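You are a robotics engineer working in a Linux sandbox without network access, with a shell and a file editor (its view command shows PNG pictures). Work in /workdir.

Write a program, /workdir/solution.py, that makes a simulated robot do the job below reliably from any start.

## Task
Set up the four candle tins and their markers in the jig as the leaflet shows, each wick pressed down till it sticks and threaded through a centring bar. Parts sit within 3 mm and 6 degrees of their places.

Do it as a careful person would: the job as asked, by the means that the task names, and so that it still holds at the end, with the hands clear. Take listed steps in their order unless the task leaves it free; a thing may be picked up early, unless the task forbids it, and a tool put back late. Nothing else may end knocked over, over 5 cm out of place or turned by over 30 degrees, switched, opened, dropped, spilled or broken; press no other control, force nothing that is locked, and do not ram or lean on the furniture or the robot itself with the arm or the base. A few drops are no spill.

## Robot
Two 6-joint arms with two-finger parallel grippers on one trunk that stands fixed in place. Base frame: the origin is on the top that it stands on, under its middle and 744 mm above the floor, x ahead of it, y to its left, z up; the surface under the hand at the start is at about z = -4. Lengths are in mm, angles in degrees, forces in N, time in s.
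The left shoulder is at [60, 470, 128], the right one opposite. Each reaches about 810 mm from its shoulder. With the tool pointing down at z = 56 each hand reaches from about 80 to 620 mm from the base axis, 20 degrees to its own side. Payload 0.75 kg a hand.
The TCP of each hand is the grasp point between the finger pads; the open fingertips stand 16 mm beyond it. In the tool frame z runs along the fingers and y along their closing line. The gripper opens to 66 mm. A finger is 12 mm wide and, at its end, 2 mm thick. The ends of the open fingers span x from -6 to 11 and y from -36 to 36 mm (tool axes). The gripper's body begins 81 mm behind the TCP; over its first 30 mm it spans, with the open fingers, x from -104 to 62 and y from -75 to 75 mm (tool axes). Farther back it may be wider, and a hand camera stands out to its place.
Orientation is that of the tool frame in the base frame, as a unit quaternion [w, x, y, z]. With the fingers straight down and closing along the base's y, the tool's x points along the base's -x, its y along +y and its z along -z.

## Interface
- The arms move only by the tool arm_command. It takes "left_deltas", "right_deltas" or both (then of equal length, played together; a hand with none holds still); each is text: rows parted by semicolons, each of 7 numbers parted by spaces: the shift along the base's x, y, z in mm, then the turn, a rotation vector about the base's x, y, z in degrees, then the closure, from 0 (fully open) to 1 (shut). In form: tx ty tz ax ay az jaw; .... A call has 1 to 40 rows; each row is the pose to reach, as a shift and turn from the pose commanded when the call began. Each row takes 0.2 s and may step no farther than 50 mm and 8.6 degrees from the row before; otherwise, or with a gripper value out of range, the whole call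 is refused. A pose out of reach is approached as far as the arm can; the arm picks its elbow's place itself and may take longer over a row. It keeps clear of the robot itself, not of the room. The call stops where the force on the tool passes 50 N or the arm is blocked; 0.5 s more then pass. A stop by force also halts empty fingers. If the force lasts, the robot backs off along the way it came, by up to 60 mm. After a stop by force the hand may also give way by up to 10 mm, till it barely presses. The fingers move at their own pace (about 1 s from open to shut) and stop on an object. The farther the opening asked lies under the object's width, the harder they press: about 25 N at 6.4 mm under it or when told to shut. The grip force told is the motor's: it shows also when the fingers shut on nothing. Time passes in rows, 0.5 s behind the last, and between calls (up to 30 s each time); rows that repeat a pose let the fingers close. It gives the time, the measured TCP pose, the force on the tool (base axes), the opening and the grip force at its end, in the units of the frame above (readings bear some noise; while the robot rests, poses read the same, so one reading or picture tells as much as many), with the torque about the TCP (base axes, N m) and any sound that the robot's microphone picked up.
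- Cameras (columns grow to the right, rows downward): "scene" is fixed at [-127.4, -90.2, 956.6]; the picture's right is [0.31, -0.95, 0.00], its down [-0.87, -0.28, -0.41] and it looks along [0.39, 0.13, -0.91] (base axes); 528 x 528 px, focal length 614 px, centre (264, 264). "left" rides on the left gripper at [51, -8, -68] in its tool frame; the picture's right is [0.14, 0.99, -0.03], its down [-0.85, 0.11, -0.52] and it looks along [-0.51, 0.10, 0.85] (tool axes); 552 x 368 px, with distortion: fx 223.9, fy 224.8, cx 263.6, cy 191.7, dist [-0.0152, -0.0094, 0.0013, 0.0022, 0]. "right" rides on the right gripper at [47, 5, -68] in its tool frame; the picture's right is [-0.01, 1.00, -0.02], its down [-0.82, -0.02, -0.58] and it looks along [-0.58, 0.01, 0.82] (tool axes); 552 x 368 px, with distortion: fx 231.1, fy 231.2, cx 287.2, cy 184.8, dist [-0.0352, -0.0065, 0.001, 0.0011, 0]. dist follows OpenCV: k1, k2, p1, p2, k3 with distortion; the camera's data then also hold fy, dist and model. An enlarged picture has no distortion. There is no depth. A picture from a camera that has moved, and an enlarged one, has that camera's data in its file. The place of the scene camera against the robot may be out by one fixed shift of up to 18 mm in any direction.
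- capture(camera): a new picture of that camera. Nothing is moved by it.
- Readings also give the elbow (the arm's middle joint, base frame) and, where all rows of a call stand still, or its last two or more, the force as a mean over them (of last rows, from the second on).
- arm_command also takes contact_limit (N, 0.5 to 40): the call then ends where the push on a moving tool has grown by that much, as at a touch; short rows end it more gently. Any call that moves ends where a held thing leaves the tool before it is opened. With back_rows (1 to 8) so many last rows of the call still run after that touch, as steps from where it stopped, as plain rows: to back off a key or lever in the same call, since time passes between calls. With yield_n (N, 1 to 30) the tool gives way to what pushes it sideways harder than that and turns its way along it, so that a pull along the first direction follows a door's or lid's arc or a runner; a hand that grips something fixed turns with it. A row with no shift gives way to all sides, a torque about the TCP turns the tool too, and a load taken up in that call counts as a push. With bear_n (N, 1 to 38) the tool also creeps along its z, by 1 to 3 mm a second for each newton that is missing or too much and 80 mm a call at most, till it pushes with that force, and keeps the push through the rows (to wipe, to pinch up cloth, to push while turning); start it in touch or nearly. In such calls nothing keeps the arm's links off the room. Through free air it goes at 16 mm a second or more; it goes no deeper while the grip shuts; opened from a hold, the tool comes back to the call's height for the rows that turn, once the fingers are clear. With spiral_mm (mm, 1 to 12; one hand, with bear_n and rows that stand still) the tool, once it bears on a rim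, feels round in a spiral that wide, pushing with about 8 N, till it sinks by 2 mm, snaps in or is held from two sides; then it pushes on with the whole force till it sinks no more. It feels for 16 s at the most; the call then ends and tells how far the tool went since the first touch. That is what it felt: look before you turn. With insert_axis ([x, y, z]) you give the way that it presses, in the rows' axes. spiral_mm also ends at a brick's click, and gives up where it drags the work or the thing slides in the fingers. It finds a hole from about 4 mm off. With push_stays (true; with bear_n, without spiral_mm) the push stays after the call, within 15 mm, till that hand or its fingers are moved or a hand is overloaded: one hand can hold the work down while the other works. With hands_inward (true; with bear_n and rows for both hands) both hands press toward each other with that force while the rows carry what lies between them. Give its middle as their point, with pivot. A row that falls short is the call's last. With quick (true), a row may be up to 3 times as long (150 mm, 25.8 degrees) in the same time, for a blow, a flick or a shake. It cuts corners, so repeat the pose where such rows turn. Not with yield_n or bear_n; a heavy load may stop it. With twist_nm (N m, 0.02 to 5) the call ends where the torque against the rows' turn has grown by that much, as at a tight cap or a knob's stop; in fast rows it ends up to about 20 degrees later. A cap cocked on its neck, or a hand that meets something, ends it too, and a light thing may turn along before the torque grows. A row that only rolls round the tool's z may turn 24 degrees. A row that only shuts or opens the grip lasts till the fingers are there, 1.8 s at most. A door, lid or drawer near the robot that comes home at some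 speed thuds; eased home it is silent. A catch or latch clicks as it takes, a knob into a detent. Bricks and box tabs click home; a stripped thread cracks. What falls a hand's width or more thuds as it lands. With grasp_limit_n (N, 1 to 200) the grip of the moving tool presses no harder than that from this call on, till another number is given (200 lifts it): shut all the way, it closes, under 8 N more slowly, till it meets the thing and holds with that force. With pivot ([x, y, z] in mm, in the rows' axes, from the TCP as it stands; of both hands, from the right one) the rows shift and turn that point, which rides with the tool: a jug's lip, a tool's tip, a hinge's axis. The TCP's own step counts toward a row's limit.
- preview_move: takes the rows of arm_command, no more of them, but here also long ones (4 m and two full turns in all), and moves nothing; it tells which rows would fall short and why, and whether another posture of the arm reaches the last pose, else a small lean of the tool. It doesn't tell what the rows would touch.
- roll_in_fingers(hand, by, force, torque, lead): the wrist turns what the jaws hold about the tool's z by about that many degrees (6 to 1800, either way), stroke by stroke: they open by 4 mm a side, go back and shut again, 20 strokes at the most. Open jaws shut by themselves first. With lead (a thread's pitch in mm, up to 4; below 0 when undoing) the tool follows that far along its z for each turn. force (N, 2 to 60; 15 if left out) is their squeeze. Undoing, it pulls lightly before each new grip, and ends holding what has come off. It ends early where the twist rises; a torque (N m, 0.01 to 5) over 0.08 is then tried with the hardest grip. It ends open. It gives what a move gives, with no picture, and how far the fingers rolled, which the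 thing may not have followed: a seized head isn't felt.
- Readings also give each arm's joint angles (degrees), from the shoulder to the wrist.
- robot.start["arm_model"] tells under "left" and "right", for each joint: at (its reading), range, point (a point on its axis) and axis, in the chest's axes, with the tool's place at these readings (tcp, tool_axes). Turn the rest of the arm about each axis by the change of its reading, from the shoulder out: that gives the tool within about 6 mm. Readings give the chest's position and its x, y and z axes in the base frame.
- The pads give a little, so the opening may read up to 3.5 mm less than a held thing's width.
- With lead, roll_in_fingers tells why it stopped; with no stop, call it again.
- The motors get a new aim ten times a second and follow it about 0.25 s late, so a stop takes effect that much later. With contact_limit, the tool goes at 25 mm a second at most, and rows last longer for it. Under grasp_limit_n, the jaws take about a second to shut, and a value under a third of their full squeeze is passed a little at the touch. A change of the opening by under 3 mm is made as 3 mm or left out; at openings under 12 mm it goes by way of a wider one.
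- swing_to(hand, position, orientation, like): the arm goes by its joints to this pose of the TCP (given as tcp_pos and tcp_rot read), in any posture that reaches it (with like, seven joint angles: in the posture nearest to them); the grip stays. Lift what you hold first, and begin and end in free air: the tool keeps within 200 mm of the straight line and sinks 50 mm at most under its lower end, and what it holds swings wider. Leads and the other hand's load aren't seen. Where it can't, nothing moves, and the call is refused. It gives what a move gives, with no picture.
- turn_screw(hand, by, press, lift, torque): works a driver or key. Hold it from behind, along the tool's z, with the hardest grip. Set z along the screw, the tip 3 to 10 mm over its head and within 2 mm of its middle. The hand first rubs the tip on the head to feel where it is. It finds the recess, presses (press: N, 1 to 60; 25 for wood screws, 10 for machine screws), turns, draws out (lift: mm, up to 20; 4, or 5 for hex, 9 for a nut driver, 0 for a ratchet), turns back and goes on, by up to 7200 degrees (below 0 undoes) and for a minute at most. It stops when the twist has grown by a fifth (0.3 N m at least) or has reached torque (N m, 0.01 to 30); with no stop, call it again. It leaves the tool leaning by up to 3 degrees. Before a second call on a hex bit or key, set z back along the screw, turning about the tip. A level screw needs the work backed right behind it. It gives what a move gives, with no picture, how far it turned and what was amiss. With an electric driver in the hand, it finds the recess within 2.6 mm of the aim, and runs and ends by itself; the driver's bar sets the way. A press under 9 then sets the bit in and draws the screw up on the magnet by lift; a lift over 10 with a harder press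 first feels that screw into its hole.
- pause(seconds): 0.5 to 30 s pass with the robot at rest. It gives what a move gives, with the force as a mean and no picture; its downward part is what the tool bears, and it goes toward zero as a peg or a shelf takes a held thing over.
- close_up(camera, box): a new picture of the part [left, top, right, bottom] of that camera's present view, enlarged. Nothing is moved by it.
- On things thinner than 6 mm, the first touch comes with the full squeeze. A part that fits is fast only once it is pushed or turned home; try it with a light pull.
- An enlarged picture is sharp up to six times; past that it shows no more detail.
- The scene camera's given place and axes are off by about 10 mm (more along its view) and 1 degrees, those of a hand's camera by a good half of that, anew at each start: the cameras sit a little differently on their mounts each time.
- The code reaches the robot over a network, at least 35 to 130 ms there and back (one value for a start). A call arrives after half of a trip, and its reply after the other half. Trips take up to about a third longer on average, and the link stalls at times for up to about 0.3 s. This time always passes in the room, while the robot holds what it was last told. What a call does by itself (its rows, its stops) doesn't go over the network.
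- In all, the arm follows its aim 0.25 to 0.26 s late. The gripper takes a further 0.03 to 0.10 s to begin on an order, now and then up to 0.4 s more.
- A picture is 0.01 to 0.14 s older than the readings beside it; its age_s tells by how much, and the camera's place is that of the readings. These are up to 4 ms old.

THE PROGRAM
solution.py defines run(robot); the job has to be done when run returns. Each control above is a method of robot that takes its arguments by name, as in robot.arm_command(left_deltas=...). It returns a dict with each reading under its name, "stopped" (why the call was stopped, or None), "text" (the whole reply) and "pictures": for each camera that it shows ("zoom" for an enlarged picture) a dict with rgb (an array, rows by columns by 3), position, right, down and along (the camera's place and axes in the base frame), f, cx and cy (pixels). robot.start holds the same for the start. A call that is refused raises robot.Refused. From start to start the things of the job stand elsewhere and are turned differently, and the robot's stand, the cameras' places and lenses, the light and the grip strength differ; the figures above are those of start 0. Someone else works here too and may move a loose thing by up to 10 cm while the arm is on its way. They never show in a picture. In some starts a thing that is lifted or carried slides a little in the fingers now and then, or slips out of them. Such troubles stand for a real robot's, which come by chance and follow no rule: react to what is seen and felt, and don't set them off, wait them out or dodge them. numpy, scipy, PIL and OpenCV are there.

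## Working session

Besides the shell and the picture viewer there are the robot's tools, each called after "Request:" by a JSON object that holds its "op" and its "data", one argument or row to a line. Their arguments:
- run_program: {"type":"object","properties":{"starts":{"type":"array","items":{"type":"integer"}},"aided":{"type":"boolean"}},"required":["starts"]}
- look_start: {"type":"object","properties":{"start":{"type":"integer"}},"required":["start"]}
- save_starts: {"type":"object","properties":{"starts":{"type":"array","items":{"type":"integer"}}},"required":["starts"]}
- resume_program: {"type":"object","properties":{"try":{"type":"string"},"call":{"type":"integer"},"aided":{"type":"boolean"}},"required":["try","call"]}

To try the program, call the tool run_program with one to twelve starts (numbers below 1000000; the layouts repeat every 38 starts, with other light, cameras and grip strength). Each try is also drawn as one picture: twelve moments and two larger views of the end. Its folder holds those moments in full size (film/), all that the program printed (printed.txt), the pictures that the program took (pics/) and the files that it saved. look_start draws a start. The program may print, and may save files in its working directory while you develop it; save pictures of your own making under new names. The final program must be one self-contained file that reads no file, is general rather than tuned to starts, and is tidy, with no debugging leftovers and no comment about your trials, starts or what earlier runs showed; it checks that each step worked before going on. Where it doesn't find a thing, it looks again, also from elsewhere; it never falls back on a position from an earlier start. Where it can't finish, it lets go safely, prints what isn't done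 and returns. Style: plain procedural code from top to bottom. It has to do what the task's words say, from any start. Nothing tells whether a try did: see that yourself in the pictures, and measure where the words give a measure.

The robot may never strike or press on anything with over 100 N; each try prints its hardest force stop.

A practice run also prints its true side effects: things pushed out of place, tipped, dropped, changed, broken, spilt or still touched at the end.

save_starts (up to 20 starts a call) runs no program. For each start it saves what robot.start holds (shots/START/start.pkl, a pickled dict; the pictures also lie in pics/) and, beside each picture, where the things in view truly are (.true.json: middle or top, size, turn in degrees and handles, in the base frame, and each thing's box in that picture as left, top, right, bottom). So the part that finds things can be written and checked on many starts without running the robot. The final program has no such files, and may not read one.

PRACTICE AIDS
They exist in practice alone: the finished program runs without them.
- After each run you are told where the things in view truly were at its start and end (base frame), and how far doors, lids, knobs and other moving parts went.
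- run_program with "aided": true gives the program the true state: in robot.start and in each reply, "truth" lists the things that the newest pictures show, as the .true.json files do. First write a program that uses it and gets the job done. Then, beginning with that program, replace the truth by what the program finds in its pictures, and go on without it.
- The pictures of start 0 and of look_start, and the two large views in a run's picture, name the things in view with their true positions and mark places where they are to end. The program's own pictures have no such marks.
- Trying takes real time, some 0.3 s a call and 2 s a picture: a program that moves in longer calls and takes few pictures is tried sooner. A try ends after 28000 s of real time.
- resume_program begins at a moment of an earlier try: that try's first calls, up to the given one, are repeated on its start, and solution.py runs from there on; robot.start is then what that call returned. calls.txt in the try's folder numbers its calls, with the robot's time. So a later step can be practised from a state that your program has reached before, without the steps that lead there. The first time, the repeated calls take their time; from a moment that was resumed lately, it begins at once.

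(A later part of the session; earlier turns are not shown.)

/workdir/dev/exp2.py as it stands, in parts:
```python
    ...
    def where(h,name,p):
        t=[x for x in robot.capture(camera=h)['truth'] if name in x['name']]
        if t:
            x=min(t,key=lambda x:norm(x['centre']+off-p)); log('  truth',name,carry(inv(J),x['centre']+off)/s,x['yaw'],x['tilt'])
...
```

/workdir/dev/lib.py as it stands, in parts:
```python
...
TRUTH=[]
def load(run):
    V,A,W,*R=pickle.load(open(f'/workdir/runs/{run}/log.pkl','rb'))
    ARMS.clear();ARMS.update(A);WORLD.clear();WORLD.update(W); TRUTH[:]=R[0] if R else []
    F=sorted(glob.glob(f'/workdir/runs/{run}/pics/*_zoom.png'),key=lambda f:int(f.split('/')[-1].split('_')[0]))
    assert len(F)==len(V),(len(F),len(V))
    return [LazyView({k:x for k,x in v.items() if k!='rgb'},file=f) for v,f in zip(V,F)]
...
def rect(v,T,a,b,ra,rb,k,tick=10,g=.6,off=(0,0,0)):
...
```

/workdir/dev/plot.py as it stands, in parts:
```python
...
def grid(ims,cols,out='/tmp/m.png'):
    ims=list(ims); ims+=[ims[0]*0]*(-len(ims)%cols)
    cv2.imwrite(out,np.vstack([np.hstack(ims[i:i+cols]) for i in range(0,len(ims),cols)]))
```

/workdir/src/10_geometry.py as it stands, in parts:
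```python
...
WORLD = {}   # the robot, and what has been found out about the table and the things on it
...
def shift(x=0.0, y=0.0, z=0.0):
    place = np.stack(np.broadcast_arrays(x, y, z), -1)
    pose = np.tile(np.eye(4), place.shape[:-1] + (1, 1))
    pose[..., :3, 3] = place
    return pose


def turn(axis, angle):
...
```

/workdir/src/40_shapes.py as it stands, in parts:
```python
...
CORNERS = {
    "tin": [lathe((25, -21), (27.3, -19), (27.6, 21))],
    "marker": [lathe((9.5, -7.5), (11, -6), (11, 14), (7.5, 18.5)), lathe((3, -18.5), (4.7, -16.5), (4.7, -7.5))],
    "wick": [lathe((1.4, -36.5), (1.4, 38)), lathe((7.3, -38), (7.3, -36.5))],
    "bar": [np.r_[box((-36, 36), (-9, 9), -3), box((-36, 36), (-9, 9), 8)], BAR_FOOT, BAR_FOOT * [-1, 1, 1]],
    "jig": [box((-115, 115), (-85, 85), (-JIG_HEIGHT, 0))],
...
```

View /tmp/m.png

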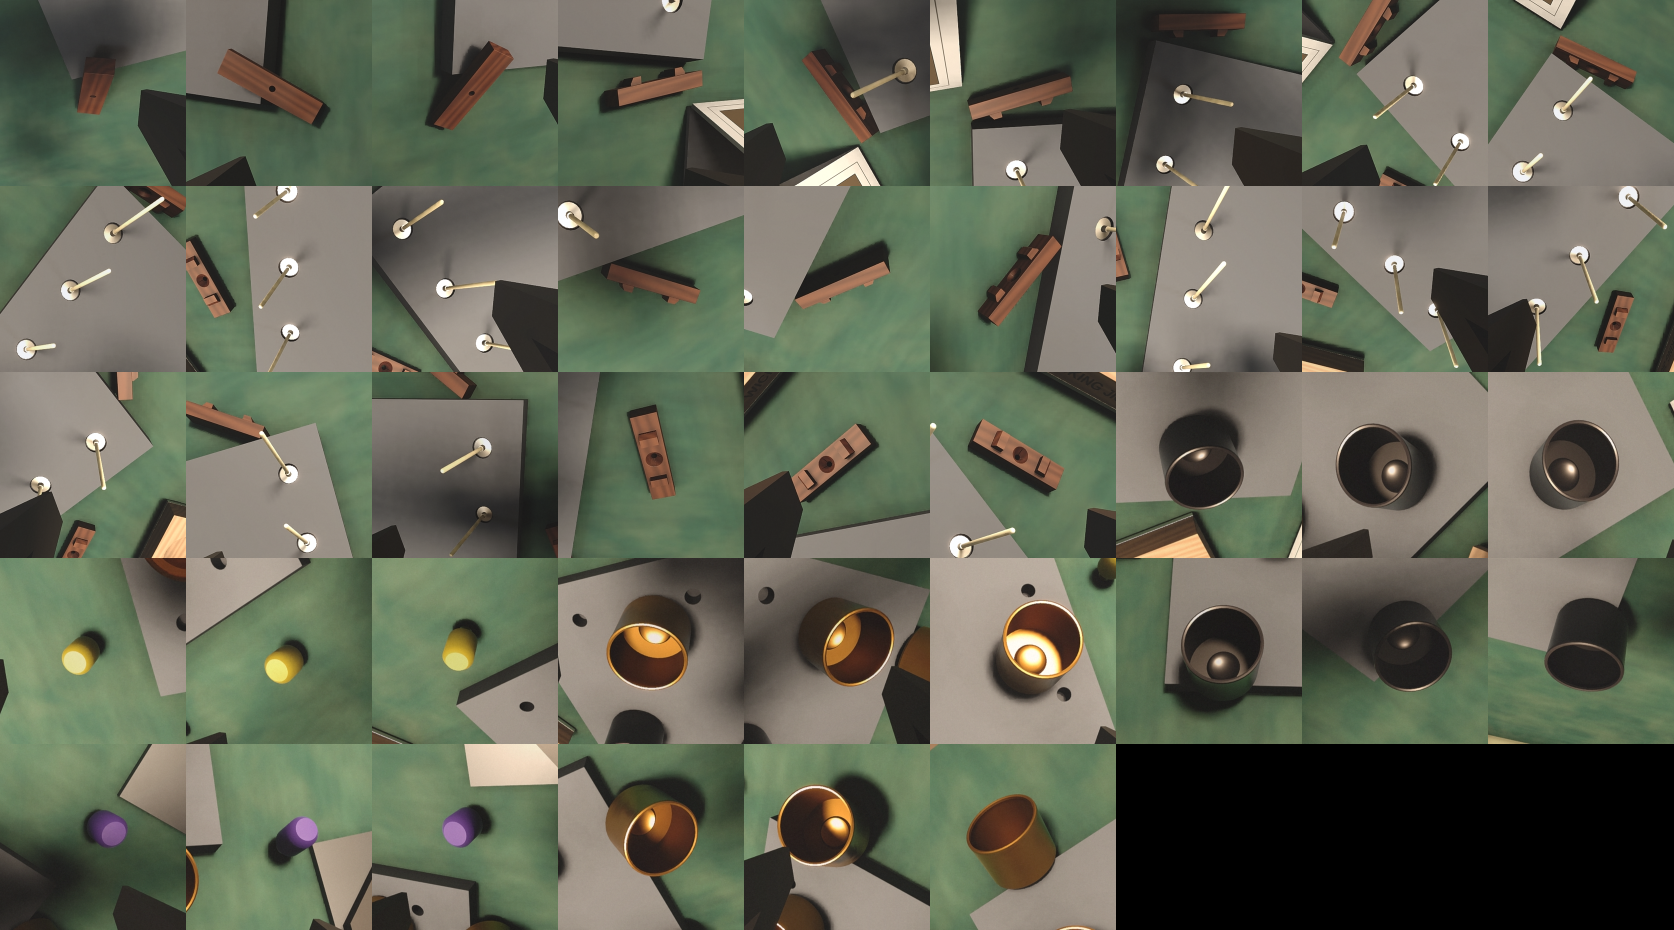

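Request:
{"op": "run_program", "data": {
  "starts": [1,2,4,5,7,10,11,20,23,25],
  "aided": true
}}

```text
start 1: the program ran to its end; ended at 322 s after 205 calls; force stops 0; side effects: none; picture: runs/010_start1/film.png
truly, at the start (base frame, mm): wicking jig middle [275.0, 138.0, 10.0], turned -4.0 degrees; black candle tin middle [464.0, 471.0, 32.0], turned 42.0 degrees; black candle tin middle [337.0, 325.0, 32.0], turned 154.0 degrees; gold candle tin middle [329.0, 452.0, 32.0], turned 2.0 degrees; gold candle tin middle [415.0, 349.0, 32.0], turned -79.0 degrees; centring bar middle [239.0, -44.0, 3.0], turned 88.0 degrees; centring bar middle [379.0, -255.0, 4.0], turned 45.0 degrees; centring bar middle [414.0, 17.0, 3.0], turned -10.0 degrees; centring bar middle [492.0, -237.0, 3.0], turned 74.0 degrees; purple scent marker middle [199.0, 357.0, 13.0], turned -78.0 degrees; yellow scent marker middle [151.0, 363.0, 13.0], turned 26.0 degrees; tabbed wick middle [282.0, -69.0, 46.0], turned -64.0 degrees; tabbed wick middle [338.0, -71.0, 46.0], turned 85.0 degrees; tabbed wick middle [394.0, -72.0, 46.0], turned 41.0 degrees; tabbed wick middle [450.0, -73.0, 46.0], turned -47.0 degrees; wick board middle [365.0, -129.0, 4.0], turned -91.0 degrees
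truly, at the end (base frame, mm): wicking jig middle [275.0, 138.0, 10.0], turned -4.0 degrees; black candle tin middle [464.0, 471.0, 32.0], turned 42.0 degrees; black candle tin middle [337.0, 325.0, 32.0], turned 154.0 degrees; gold candle tin middle [329.0, 452.0, 32.0], turned 2.0 degrees; gold candle tin middle [415.0, 349.0, 32.0], turned -79.0 degrees; centring bar middle [239.0, -44.0, 3.0], turned 88.0 degrees; centring bar middle [379.0, -255.0, 4.0], turned 45.0 degrees; centring bar middle [414.0, 17.0, 3.0], turned -10.0 degrees; centring bar middle [492.0, -237.0, 3.0], turned 74.0 degrees; purple scent marker middle [199.0, 357.0, 13.0], turned -78.0 degrees; yellow scent marker middle [151.0, 363.0, 13.0], turned 26.0 degrees; tabbed wick middle [282.0, -69.0, 46.0], turned -64.0 degrees; tabbed wick middle [338.0, -71.0, 46.0], turned 85.0 degrees; tabbed wick middle [394.0, -72.0, 46.0], turned 41.0 degrees; tabbed wick middle [450.0, -73.0, 46.0], turned -47.0 degrees; tin board middle [353.0, 380.0, 4.0], turned -87.0 degrees
(True, np.True_)

start 2: the program ran to its end; ended at 341 s after 205 calls; force stops 0; side effects: none; picture: runs/010_start2/film.png
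truly, at the start (base frame, mm): wicking jig middle [296.0, 35.0, 8.0], turned -119.0 degrees; black candle tin middle [416.0, 368.0, 31.0], turned 125.0 degrees; black candle tin middle [415.0, 213.0, 31.0], turned 90.0 degrees; gold candle tin middle [318.0, 354.0, 31.0], turned -176.0 degrees; gold candle tin middle [314.0, 255.0, 31.0], turned 110.0 degrees; centring bar middle [63.0, -217.0, 1.0], turned 158.0 degrees; centring bar middle [166.0, -334.0, 13.0], turned 121.0 degrees; centring bar middle [232.0, -253.0, 19.0], turned 2.0 degrees; centring bar middle [280.0, -303.0, 19.0], turned 12.0 degrees; purple scent marker middle [89.0, 280.0, 11.0], turned -155.0 degrees; yellow scent marker middle [151.0, 222.0, 11.0], turned -162.0 degrees; tabbed wick middle [148.0, -177.0, 45.0], turned 166.0 degrees; tabbed wick middle [206.0, -185.0, 45.0], turned -129.0 degrees; tabbed wick middle [263.0, -192.0, 45.0], turned -44.0 degrees; tabbed wick middle [320.0, -200.0, 45.0], turned 174.0 degrees; tin board middle [344.0, 308.0, 2.0], turned -95.0 degrees
truly, at the end (base frame, mm): wicking jig middle [296.0, 35.0, 8.0], turned -119.0 degrees; black candle tin middle [416.0, 368.0, 31.0], turned 125.0 degrees; black candle tin middle [415.0, 213.0, 31.0], turned 90.0 degrees; gold candle tin middle [318.0, 354.0, 31.0], turned -176.0 degrees; gold candle tin middle [314.0, 255.0, 31.0], turned 110.0 degrees; centring bar middle [63.0, -217.0, 1.0], turned 158.0 degrees; centring bar middle [166.0, -334.0, 13.0], turned 121.0 degrees; centring bar middle [232.0, -253.0, 19.0], turned 2.0 degrees; centring bar middle [280.0, -303.0, 19.0], turned 12.0 degrees; purple scent marker middle [89.0, 280.0, 11.0], turned -155.0 degrees; yellow scent marker middle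 [151.0, 222.0, 11.0], turned -162.0 degrees; tabbed wick middle [148.0, -177.0, 45.0], turned 166.0 degrees; tabbed wick middle [206.0, -185.0, 45.0], turned -129.0 degrees; tabbed wick middle [263.0, -192.0, 45.0], turned -44.0 degrees; tabbed wick middle [320.0, -200.0, 45.0], turned 174.0 degrees; wick board middle [226.0, -248.0, 2.0], turned -98.0 degrees
(True, np.True_)

start 4: the program ran to its end; ended at 330 s after 207 calls; force stops 0; side effects: none; picture: runs/010_start4/film.png
truly, at the start (base frame, mm): wicking jig middle [205.0, 82.0, 6.0], turned -92.0 degrees; black candle tin middle [261.0, 345.0, 30.0], turned -135.0 degrees; black candle tin middle [366.0, 372.0, 30.0], turned -91.0 degrees; gold candle tin middle [221.0, 277.0, 30.0], turned -103.0 degrees; gold candle tin middle [383.0, 294.0, 30.0], turned 73.0 degrees; centring bar middle [162.0, -230.0, 17.0], turned 15.0 degrees; centring bar middle [231.0, -333.0, 0.0], turned -53.0 degrees; centring bar middle [313.0, -294.0, 10.0], turned -81.0 degrees; centring bar middle [324.0, -191.0, 17.0], turned -148.0 degrees; purple scent marker middle [66.0, 269.0, 10.0], turned 28.0 degrees; yellow scent marker middle [16.0, 276.0, 10.0], turned 26.0 degrees; tabbed wick middle [172.0, -139.0, 44.0], turned 56.0 degrees; tabbed wick middle [232.0, -136.0, 44.0], turned -119.0 degrees; tabbed wick middle [291.0, -134.0, 44.0], turned 21.0 degrees; tabbed wick middle [351.0, -131.0, 44.0], turned -166.0 degrees; wicking leaflet middle [552.0, -23.0, 124.0], turned -95.0 degrees
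truly, at the end (base frame, mm): wicking jig middle [205.0, 82.0, 6.0], turned -92.0 degrees; black candle tin middle [261.0, 345.0, 30.0], turned -135.0 degrees; black candle tin middle [366.0, 372.0, 30.0], turned -91.0 degrees; gold candle tin middle [221.0, 277.0, 30.0], turned -103.0 degrees; gold candle tin middle [383.0, 294.0, 30.0], turned 73.0 degrees; centring bar middle [162.0, -230.0, 17.0], turned 15.0 degrees; centring bar middle [231.0, -333.0, 0.0], turned -53.0 degrees; centring bar middle [313.0, -294.0, 10.0], turned -81.0 degrees; centring bar middle [324.0, -191.0, 17.0], turned -148.0 degrees; purple scent marker middle [66.0, 269.0, 10.0], turned 28.0 degrees; yellow scent marker middle [16.0, 276.0, 10.0], turned 26.0 degrees; tabbed wick middle [172.0, -139.0, 44.0], turned 56.0 degrees; tabbed wick middle [232.0, -136.0, 44.0], turned -119.0 degrees; tabbed wick middle [291.0, -134.0, 44.0], turned 21.0 degrees; tabbed wick middle [351.0, -131.0, 44.0], turned -166.0 degrees; tin board middle [287.0, 309.0, 0.0], turned -93.0 degrees
(True, np.True_)

start 5: the program ran to its end; ended at 325 s after 205 calls; force stops 0; side effects: none; picture: runs/010_start5/film.png
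truly, at the start (base frame, mm): wicking jig middle [363.0, 56.0, 7.0], turned -90.0 degrees; black candle tin middle [422.0, 399.0, 30.0], turned 170.0 degrees; black candle tin middle [385.0, 277.0, 30.0], turned 88.0 degrees; gold candle tin middle [290.0, 387.0, 30.0], turned 34.0 degrees; gold candle tin middle [325.0, 250.0, 30.0], turned 40.0 degrees; centring bar middle [233.0, -235.0, 11.0], turned -10.0 degrees; centring bar middle [312.0, -228.0, 18.0], turned -123.0 degrees; centring bar middle [355.0, -277.0, 18.0], turned -93.0 degrees; centring bar middle [468.0, -265.0, 18.0], turned -134.0 degrees; purple scent marker middle [162.0, 270.0, 11.0], turned 25.0 degrees; yellow scent marker middle [171.0, 404.0, 11.0], turned 154.0 degrees; tabbed wick middle [264.0, -167.0, 43.0], turned -65.0 degrees; tabbed wick middle [320.0, -160.0, 43.0], turned -135.0 degrees; tabbed wick middle [375.0, -153.0, 43.0], turned 77.0 degrees; tabbed wick middle [431.0, -147.0, 43.0], turned 160.0 degrees; wick board middle [354.0, -214.0, 2.0], turned -83.0 degrees
truly, at the end (base frame, mm): wicking jig middle [363.0, 56.0, 7.0], turned -90.0 degrees; black candle tin middle [422.0, 399.0, 30.0], turned 170.0 degrees; black candle tin middle [385.0, 277.0, 30.0], turned 88.0 degrees; gold candle tin middle [290.0, 387.0, 30.0], turned 34.0 degrees; gold candle tin middle [325.0, 250.0, 30.0], turned 40.0 degrees; centring bar middle [233.0, -235.0, 11.0], turned -10.0 degrees; centring bar middle [312.0, -228.0, 18.0], turned -123.0 degrees; centring bar middle [355.0, -277.0, 18.0], turned -93.0 degrees; centring bar middle [468.0, -265.0, 18.0], turned -134.0 degrees; purple scent marker middle [162.0, 270.0, 11.0], turned 25.0 degrees; yellow scent marker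 middle [171.0, 404.0, 11.0], turned 154.0 degrees; tabbed wick middle [264.0, -167.0, 43.0], turned -65.0 degrees; tabbed wick middle [320.0, -160.0, 43.0], turned -135.0 degrees; tabbed wick middle [375.0, -153.0, 43.0], turned 77.0 degrees; tabbed wick middle [431.0, -147.0, 43.0], turned 160.0 degrees; wick board middle [354.0, -214.0, 2.0], turned -83.0 degrees
(True, np.True_)

start 7: the program ran to its end; ended at 343 s after 207 calls; force stops 0; side effects: none; picture: runs/010_start7/film.png
truly, at the start (base frame, mm): wicking jig middle [398.0, 85.0, 8.0], turned -67.0 degrees; black candle tin middle [438.0, 446.0, 31.0], turned -14.0 degrees; black candle tin middle [446.0, 313.0, 31.0], turned 81.0 degrees; gold candle tin middle [357.0, 405.0, 31.0], turned -63.0 degrees; gold candle tin middle [346.0, 342.0, 31.0], turned -108.0 degrees; centring bar middle [209.0, -189.0, 1.0], turned 100.0 degrees; centring bar middle [324.0, -220.0, 19.0], turned 39.0 degrees; centring bar middle [385.0, -151.0, 19.0], turned 6.0 degrees; centring bar middle [431.0, -209.0, 19.0], turned -176.0 degrees; purple scent marker middle [142.0, 352.0, 11.0], turned 179.0 degrees; yellow scent marker middle [226.0, 316.0, 11.0], turned -163.0 degrees; tabbed wick middle [287.0, -105.0, 44.0], turned 113.0 degrees; tabbed wick middle [344.0, -100.0, 44.0], turned -48.0 degrees; tabbed wick middle [400.0, -95.0, 44.0], turned 173.0 degrees; tabbed wick middle [457.0, -90.0, 44.0], turned 99.0 degrees; wick board middle [377.0, -156.0, 2.0], turned -85.0 degrees
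truly, at the end (base frame, mm): wicking jig middle [398.0, 85.0, 8.0], turned -67.0 degrees; black candle tin middle [438.0, 446.0, 31.0], turned -14.0 degrees; black candle tin middle [446.0, 313.0, 31.0], turned 81.0 degrees; gold candle tin middle [357.0, 405.0, 31.0], turned -63.0 degrees; gold candle tin middle [346.0, 342.0, 31.0], turned -108.0 degrees; centring bar middle [209.0, -189.0, 1.0], turned 100.0 degrees; centring bar middle [324.0, -220.0, 19.0], turned 39.0 degrees; centring bar middle [385.0, -151.0, 19.0], turned 6.0 degrees; centring bar middle [431.0, -209.0, 19.0], turned -176.0 degrees; purple scent marker middle [142.0, 352.0, 11.0], turned 179.0 degrees; yellow scent marker middle [226.0, 316.0, 11.0], turned -163.0 degrees; tabbed wick middle [287.0, -105.0, 44.0], turned 113.0 degrees; tabbed wick middle [344.0, -100.0, 44.0], turned -48.0 degrees; tabbed wick middle [400.0, -95.0, 44.0], turned 173.0 degrees; tabbed wick middle [457.0, -90.0, 44.0], turned 99.0 degrees; tin board middle [372.0, 370.0, 2.0], turned -80.0 degrees
(True, np.True_)

start 10: the program ran to its end; ended at 308 s after 205 calls; force stops 0; side effects: none; picture: runs/010_start10/film.png
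truly, at the start (base frame, mm): wicking jig middle [216.0, 34.0, 8.0], turned 99.0 degrees; black candle tin middle [363.0, 374.0, 31.0], turned 28.0 degrees; black candle tin middle [374.0, 295.0, 31.0], turned -30.0 degrees; gold candle tin middle [249.0, 410.0, 31.0], turned -110.0 degrees; gold candle tin middle [248.0, 260.0, 31.0], turned -65.0 degrees; centring bar middle [216.0, -220.0, 12.0], turned -169.0 degrees; centring bar middle [295.0, -231.0, 18.0], turned -32.0 degrees; centring bar middle [469.0, -111.0, 2.0], turned 118.0 degrees; centring bar middle [410.0, -264.0, 18.0], turned -57.0 degrees; purple scent marker middle [94.0, 236.0, 4.0], turned 92.0 degrees; yellow scent marker middle [81.0, 277.0, 11.0], turned -154.0 degrees; tabbed wick middle [265.0, -149.0, 44.0], turned -59.0 degrees; tabbed wick middle [322.0, -155.0, 44.0], turned -116.0 degrees; tabbed wick middle [378.0, -161.0, 44.0], turned 178.0 degrees; tabbed wick middle [434.0, -167.0, 44.0], turned -7.0 degrees; tin board middle [293.0, 322.0, 2.0], turned -89.0 degrees
truly, at the end (base frame, mm): wicking jig middle [216.0, 34.0, 8.0], turned 99.0 degrees; black candle tin middle [363.0, 374.0, 31.0], turned 28.0 degrees; black candle tin middle [374.0, 295.0, 31.0], turned -30.0 degrees; gold candle tin middle [249.0, 410.0, 31.0], turned -110.0 degrees; gold candle tin middle [248.0, 260.0, 31.0], turned -65.0 degrees; centring bar middle [216.0, -220.0, 12.0], turned -169.0 degrees; centring bar middle [295.0, -231.0, 18.0], turned -32.0 degrees; centring bar middle [469.0, -111.0, 2.0], turned 118.0 degrees; centring bar middle [410.0, -264.0, 18.0], turned -57.0 degrees; purple scent marker middle [94.0, 236.0, 4.0], turned 92.0 degrees; yellow scent marker middle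 [81.0, 277.0, 11.0], turned -154.0 degrees; tabbed wick middle [265.0, -149.0, 44.0], turned -59.0 degrees; tabbed wick middle [322.0, -155.0, 44.0], turned -116.0 degrees; tabbed wick middle [378.0, -161.0, 44.0], turned 178.0 degrees; tabbed wick middle [434.0, -167.0, 44.0], turned -7.0 degrees; tin board middle [293.0, 322.0, 2.0], turned -89.0 degrees
(True, np.True_)

start 11: the program ran to its end; ended at 339 s after 205 calls; force stops 0; side effects: none; picture: runs/010_start11/film.png
truly, at the start (base frame, mm): wicking jig middle [364.0, 103.0, 12.0], turned -175.0 degrees; black candle tin middle [446.0, 366.0, 17.0], turned 153.0 degrees; black candle tin middle [415.0, 241.0, 34.0], turned -110.0 degrees; gold candle tin middle [235.0, 422.0, 25.0], turned -123.0 degrees; gold candle tin middle [300.0, 259.0, 34.0], turned -40.0 degrees; centring bar middle [212.0, -142.0, 5.0], turned -87.0 degrees; centring bar middle [466.0, -210.0, 22.0], turned 171.0 degrees; centring bar middle [392.0, -259.0, 22.0], turned 80.0 degrees; centring bar middle [455.0, -282.0, 22.0], turned -101.0 degrees; purple scent marker middle [197.0, 174.0, 8.0], turned -174.0 degrees; yellow scent marker middle [76.0, 205.0, 15.0], turned -164.0 degrees; tabbed wick middle [281.0, -148.0, 48.0], turned 45.0 degrees; tabbed wick middle [338.0, -154.0, 48.0], turned 146.0 degrees; tabbed wick middle [395.0, -159.0, 48.0], turned 24.0 degrees; tabbed wick middle [452.0, -164.0, 48.0], turned 111.0 degrees; wick board middle [362.0, -215.0, 6.0], turned -95.0 degrees
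truly, at the end (base frame, mm): wicking jig middle [364.0, 103.0, 12.0], turned -175.0 degrees; black candle tin middle [446.0, 366.0, 17.0], turned 153.0 degrees; black candle tin middle [415.0, 241.0, 34.0], turned -110.0 degrees; gold candle tin middle [235.0, 422.0, 25.0], turned -123.0 degrees; gold candle tin middle [300.0, 259.0, 34.0], turned -40.0 degrees; centring bar middle [212.0, -142.0, 5.0], turned -87.0 degrees; centring bar middle [466.0, -210.0, 22.0], turned 171.0 degrees; centring bar middle [392.0, -259.0, 22.0], turned 80.0 degrees; centring bar middle [455.0, -282.0, 22.0], turned -101.0 degrees; purple scent marker middle [197.0, 174.0, 8.0], turned -174.0 degrees; yellow scent marker middle [76.0, 205.0, 15.0], turned -164.0 degrees; tabbed wick middle [281.0, -148.0, 48.0], turned 45.0 degrees; tabbed wick middle [338.0, -154.0, 48.0], turned 146.0 degrees; tabbed wick middle [395.0, -159.0, 48.0], turned 24.0 degrees; tabbed wick middle [452.0, -164.0, 48.0], turned 111.0 degrees; tin board middle [303.0, 305.0, 6.0], turned -87.0 degrees
(True, np.True_)

start 20: the program ran to its end; ended at 347 s after 205 calls; force stops 0; side effects: none; picture: runs/010_start20/film.png
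truly, at the start (base frame, mm): wicking jig middle [350.0, 132.0, 6.0], turned 175.0 degrees; black candle tin middle [488.0, 444.0, 12.0], turned 139.0 degrees; black candle tin middle [384.0, 280.0, 29.0], turned -106.0 degrees; gold candle tin middle [394.0, 360.0, 29.0], turned -28.0 degrees; gold candle tin middle [482.0, 291.0, 29.0], turned 73.0 degrees; centring bar middle [152.0, -65.0, -1.0], turned -150.0 degrees; centring bar middle [316.0, -217.0, 17.0], turned 62.0 degrees; centring bar middle [370.0, -203.0, 17.0], turned -117.0 degrees; centring bar middle [455.0, -240.0, 12.0], turned -55.0 degrees; purple scent marker middle [194.0, 358.0, 2.0], turned 28.0 degrees; yellow scent marker middle [250.0, 435.0, 2.0], turned -171.0 degrees; tabbed wick middle [267.0, -110.0, 42.0], turned 169.0 degrees; tabbed wick middle [323.0, -119.0, 42.0], turned -84.0 degrees; tabbed wick middle [380.0, -127.0, 42.0], turned -63.0 degrees; tabbed wick middle [436.0, -136.0, 42.0], turned 56.0 degrees; wick board middle [342.0, -181.0, 0.0], turned -99.0 degrees
truly, at the end (base frame, mm): wicking jig middle [350.0, 132.0, 6.0], turned 175.0 degrees; black candle tin middle [488.0, 444.0, 12.0], turned 139.0 degrees; black candle tin middle [384.0, 280.0, 29.0], turned -106.0 degrees; gold candle tin middle [394.0, 360.0, 29.0], turned -28.0 degrees; gold candle tin middle [482.0, 291.0, 29.0], turned 73.0 degrees; centring bar middle [152.0, -65.0, -1.0], turned -150.0 degrees; centring bar middle [316.0, -217.0, 17.0], turned 62.0 degrees; centring bar middle [370.0, -203.0, 17.0], turned -117.0 degrees; centring bar middle [455.0, -240.0, 12.0], turned -55.0 degrees; purple scent marker middle [194.0, 358.0, 2.0], turned 28.0 degrees; yellow scent marker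 middle [250.0, 435.0, 2.0], turned -171.0 degrees; tabbed wick middle [267.0, -110.0, 42.0], turned 169.0 degrees; tabbed wick middle [323.0, -119.0, 42.0], turned -84.0 degrees; tabbed wick middle [380.0, -127.0, 42.0], turned -63.0 degrees; tabbed wick middle [436.0, -136.0, 42.0], turned 56.0 degrees; tin board middle [386.0, 328.0, 0.0], turned -97.0 degrees
(True, np.True_)

start 23: the program ran to its end; ended at 324 s after 207 calls; force stops 0; side effects: none; picture: runs/010_start23/film.png
truly, at the start (base frame, mm): wicking jig middle [321.0, -13.0, 11.0], turned -1.0 degrees; black candle tin middle [439.0, 394.0, 34.0], turned 65.0 degrees; black candle tin middle [471.0, 230.0, 25.0], turned -140.0 degrees; gold candle tin middle [329.0, 298.0, 34.0], turned -126.0 degrees; gold candle tin middle [331.0, 244.0, 34.0], turned -164.0 degrees; centring bar middle [183.0, -210.0, 5.0], turned -69.0 degrees; centring bar middle [471.0, -301.0, 5.0], turned 92.0 degrees; centring bar middle [398.0, -286.0, 21.0], turned -166.0 degrees; centring bar middle [315.0, -290.0, 21.0], turned 90.0 degrees; purple scent marker middle [106.0, 320.0, 14.0], turned -70.0 degrees; yellow scent marker middle [190.0, 264.0, 14.0], turned 154.0 degrees; tabbed wick middle [260.0, -172.0, 47.0], turned 153.0 degrees; tabbed wick middle [316.0, -173.0, 47.0], turned -10.0 degrees; tabbed wick middle [372.0, -174.0, 47.0], turned -137.0 degrees; tabbed wick middle [428.0, -174.0, 47.0], turned 177.0 degrees; wick board middle [343.0, -231.0, 6.0], turned -91.0 degrees
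truly, at the end (base frame, mm): wicking jig middle [321.0, -13.0, 11.0], turned -1.0 degrees; black candle tin middle [439.0, 394.0, 34.0], turned 65.0 degrees; black candle tin middle [471.0, 230.0, 25.0], turned -140.0 degrees; gold candle tin middle [329.0, 298.0, 34.0], turned -126.0 degrees; gold candle tin middle [331.0, 244.0, 34.0], turned -164.0 degrees; centring bar middle [183.0, -210.0, 5.0], turned -69.0 degrees; centring bar middle [471.0, -301.0, 5.0], turned 92.0 degrees; centring bar middle [398.0, -286.0, 21.0], turned -166.0 degrees; centring bar middle [315.0, -290.0, 21.0], turned 90.0 degrees; purple scent marker middle [106.0, 320.0, 14.0], turned -70.0 degrees; yellow scent marker middle [190.0, 264.0, 14.0], turned 154.0 degrees; tabbed wick middle [260.0, -172.0, 47.0], turned 153.0 degrees; tabbed wick middle [316.0, -173.0, 47.0], turned -10.0 degrees; tabbed wick middle [372.0, -174.0, 47.0], turned -137.0 degrees; tabbed wick middle [428.0, -174.0, 47.0], turned 177.0 degrees; tin board middle [346.0, 330.0, 6.0], turned -84.0 degrees
(True, np.True_)

start 25: the program ran to its end; ended at 336 s after 207 calls; force stops 0; side effects: none; picture: runs/010_start25/film.png
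truly, at the start (base frame, mm): wicking jig middle [243.0, 25.0, 11.0], turned -169.0 degrees; black candle tin middle [451.0, 335.0, 35.0], turned 66.0 degrees; black candle tin middle [360.0, 358.0, 35.0], turned -166.0 degrees; gold candle tin middle [319.0, 261.0, 35.0], turned -36.0 degrees; gold candle tin middle [406.0, 229.0, 35.0], turned -85.0 degrees; centring bar middle [258.0, -142.0, 22.0], turned 2.0 degrees; centring bar middle [328.0, -318.0, 15.0], turned -74.0 degrees; centring bar middle [401.0, -301.0, 22.0], turned 51.0 degrees; centring bar middle [479.0, -245.0, 15.0], turned -13.0 degrees; purple scent marker middle [180.0, 380.0, 15.0], turned 172.0 degrees; yellow scent marker middle [168.0, 338.0, 15.0], turned -163.0 degrees; tabbed wick middle [262.0, -159.0, 48.0], turned 178.0 degrees; tabbed wick middle [320.0, -159.0, 48.0], turned 73.0 degrees; tabbed wick middle [379.0, -159.0, 48.0], turned 131.0 degrees; tabbed wick middle [438.0, -158.0, 48.0], turned 107.0 degrees; wick board middle [350.0, -219.0, 5.0], turned -90.0 degrees
truly, at the end (base frame, mm): wicking jig middle [243.0, 25.0, 11.0], turned -169.0 degrees; black candle tin middle [451.0, 335.0, 35.0], turned 66.0 degrees; black candle tin middle [360.0, 358.0, 35.0], turned -166.0 degrees; gold candle tin middle [319.0, 261.0, 35.0], turned -36.0 degrees; gold candle tin middle [406.0, 229.0, 35.0], turned -85.0 degrees; centring bar middle [258.0, -142.0, 22.0], turned 2.0 degrees; centring bar middle [328.0, -318.0, 15.0], turned -74.0 degrees; centring bar middle [401.0, -301.0, 22.0], turned 51.0 degrees; centring bar middle [479.0, -245.0, 15.0], turned -13.0 degrees; purple scent marker middle [180.0, 380.0, 15.0], turned 172.0 degrees; yellow scent marker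 middle [168.0, 338.0, 15.0], turned -163.0 degrees; tabbed wick middle [262.0, -159.0, 48.0], turned 178.0 degrees; tabbed wick middle [320.0, -159.0, 48.0], turned 73.0 degrees; tabbed wick middle [379.0, -159.0, 48.0], turned 131.0 degrees; tabbed wick middle [438.0, -158.0, 48.0], turned 107.0 degrees; wick board middle [350.0, -219.0, 5.0], turned -90.0 degrees
(True, np.True_)
```

```bash
cd /workdir
cat >> dev/lib.py <<'E'
RUNS=['009_start17','009_start13']+[f'010_start{n}' for n in (1,2,4,5,7,10,11,20,23,25)]
def truths():
    T=list({(x['name'],tuple(x['centre'])):dict(x) for t in TRUTH if t for x in t}.values())
    j=[x for x in T if x['name']=='wicking jig'][0]; off=WORLD['jig'][:3,3]-j['centre']-[0,0,15*WORLD['scale']]
    for x in T: x['p']=x['centre']+off; x['kind']=x['name'].split()[-1]
    return T
E
grep -h -e REPLY runs/010_*/log.txt | cut -c1-300 | head -5; grep -h TRAVEL runs/010_*/log.txt | wc -l; grep -h "TRAVEL.*True" runs/010_*/log.txt | head -5
cat > /tmp/a.py <<'E'
exec(open('dev/lib.py').read())
ims=[]
for r in RUNS:
    V=load(r); T=truths(); L=[x for x in T if x['kind']=='leaflet'][0]; print(r,L['centre'],L['yaw'],L['size'],len(T),{x['name'] for x in T if x['kind'] not in CORNERS})
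    F=shift(*L['p'][:2],WORLD['table'])@turn('z',L['yaw']+90)@shift(x=-96.5)@turn('y',20)
    vs=[v for v in V if v['tag']=='leaflet']
    a=[rect(v,F,[0,-1,0],[0,0,1],(-220,220),(-10,290),1.2,1000,1) for v in vs]
    ims.append(np.where((a[0].max(2)>70)[...,None],a[0],a[1]))
grid(ims,3)
E
python3 /tmp/a.py
```

```text
3
[177] TRAVEL right True 6.313257218071299 [ 83.55  42.64  44.2  -30.97  97.69 -90.32] [ 83.61  43.43  43.94 -30.79  97.93 -90.5 ]
009_start17 [562.0, -26.0, 128.0] -98.0 [420.0, 193.0, 265.0] 18 set()
009_start13 [633.0, 49.0, 131.0] -97.0 [420.0, 193.0, 265.0] 18 set()
010_start1 [621.0, 145.0, 129.0] -88.0 [420.0, 193.0, 265.0] 18 set()
010_start2 [549.0, -18.0, 126.0] -97.0 [420.0, 193.0, 265.0] 18 set()Traceback (most recent call last):
  File "/tmp/a.py", line 4, in <module>
    V=load(r); T=truths(); L=[x for x in T if x['kind']=='leaflet'][0]; print(r,L['centre'],L['yaw'],L['size'],len(T),{x['name'] for x in T if x['kind'] not in CORNERS})
                             ~~~~~~~~~~~~~~~~~~~~~~~~~~~~~~~~~~~~~~^^^
IndexError: list index out of range
```

View /tmp/m.png

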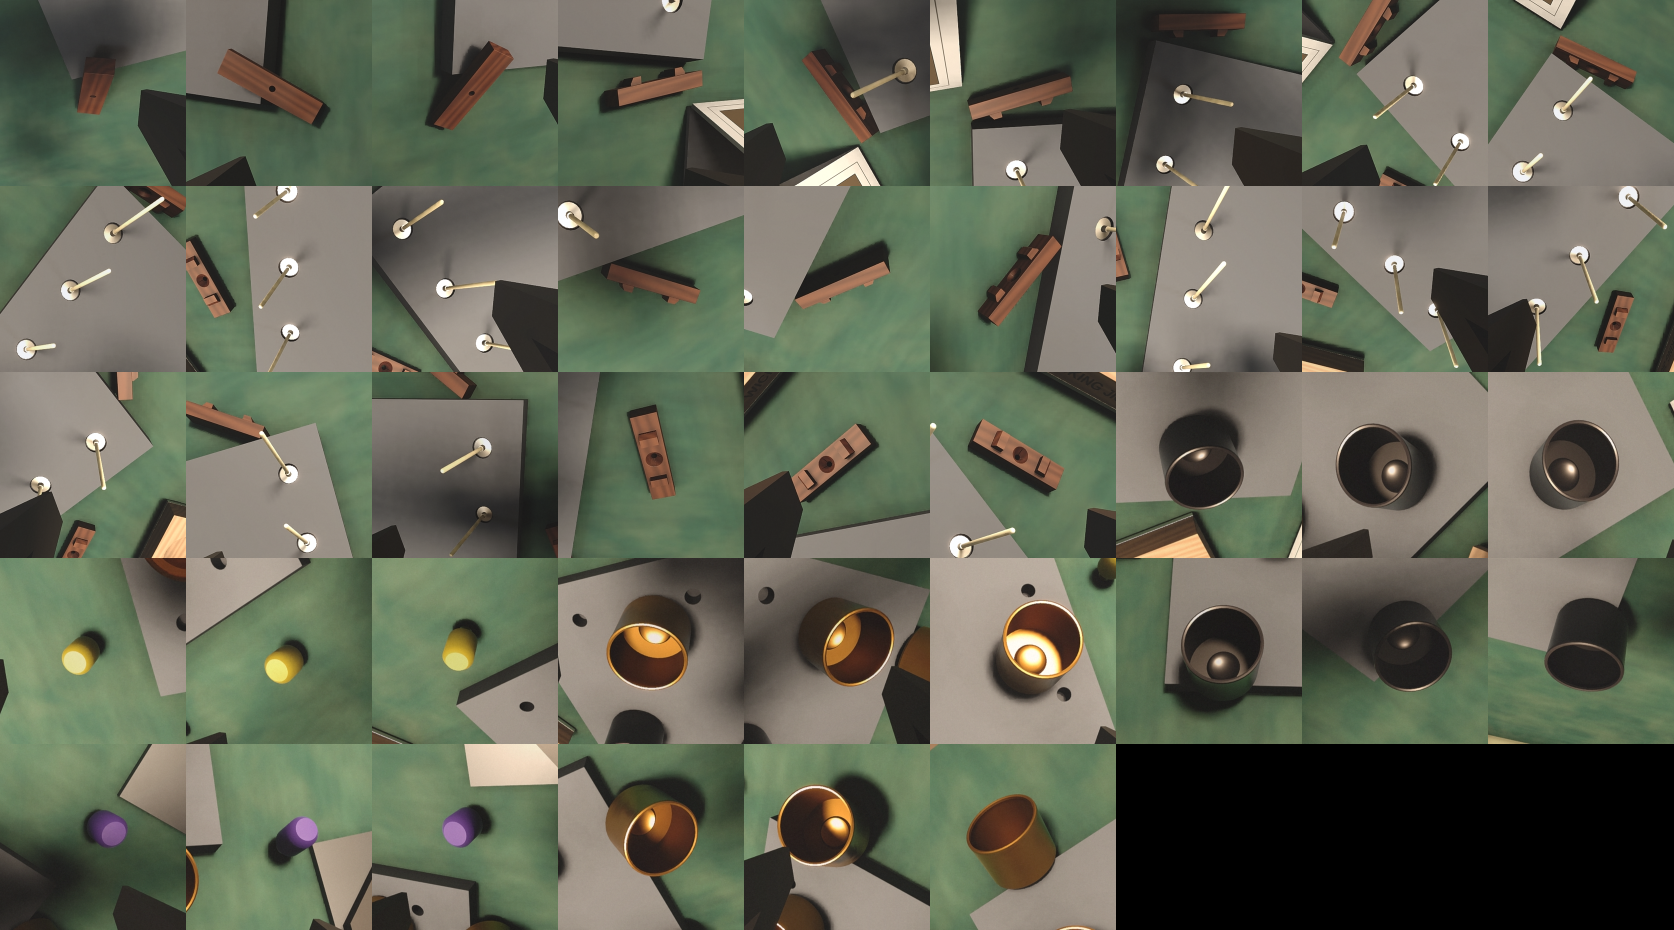

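```bash
cd /workdir && cat > /tmp/a.py <<'E'
exec(open('dev/lib.py').read())
ims=[]; A=pickle.load(open('dev/truth26.pkl','rb'))
for r in RUNS:
    V=load(r); T=truths(); L=[x for x in T if x['kind']=='leaflet']+[dict(x,p=x['centre']) for x in A[int(r.split('start')[1])] if 'leaflet' in x['name']]
    if not L: print(r,'none'); continue
    L=L[0]; print(r,L['centre'],L['yaw'],WORLD['jig'][:2,3])
    F=shift(*L['p'][:2],WORLD['table'])@turn('z',L['yaw']+90)@shift(x=-96.5)@turn('y',20)
    vs=[v for v in V if v['tag']=='leaflet']
    a=[rect(v,F,[0,-1,0],[0,0,1],(-220,220),(-10,290),1.2,1000,1) for v in vs]
    ims.append(np.where((a[0].max(2)>70)[...,None],a[0],a[1]))
grid(ims,3)
E
python3 /tmp/a.py
```

```text
009_start17 [562.0, -26.0, 128.0] -98.0 [284.16  11.13]
009_start13 [633.0, 49.0, 131.0] -97.0 [324.24 101.56]
010_start1 [621.0, 145.0, 129.0] -88.0 [276.41 135.89]
010_start2 [549.0, -18.0, 126.0] -97.0 [294.82  35.67]
010_start4 [552.0, -23.0, 124.0] -95.0 [208.46  86.11]
010_start5 [577.0, 69.0, 126.0] -88.0 [365.21  54.73]
010_start7 [642.0, 112.0, 126.0] -89.0 [392.81  86.87]
010_start10 [590.0, 70.0, 127.0] -82.0 [216.68  34.29]
010_start11 [610.0, 40.0, 130.0] -85.0 [365.29 106.26]
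010_start20 [605.0, 60.0, 124.0] -93.0 [353.78 131.73]
010_start23 none
010_start25 [587.0, 31.0, 129.0] -87.0 [241.95  23.77]
```

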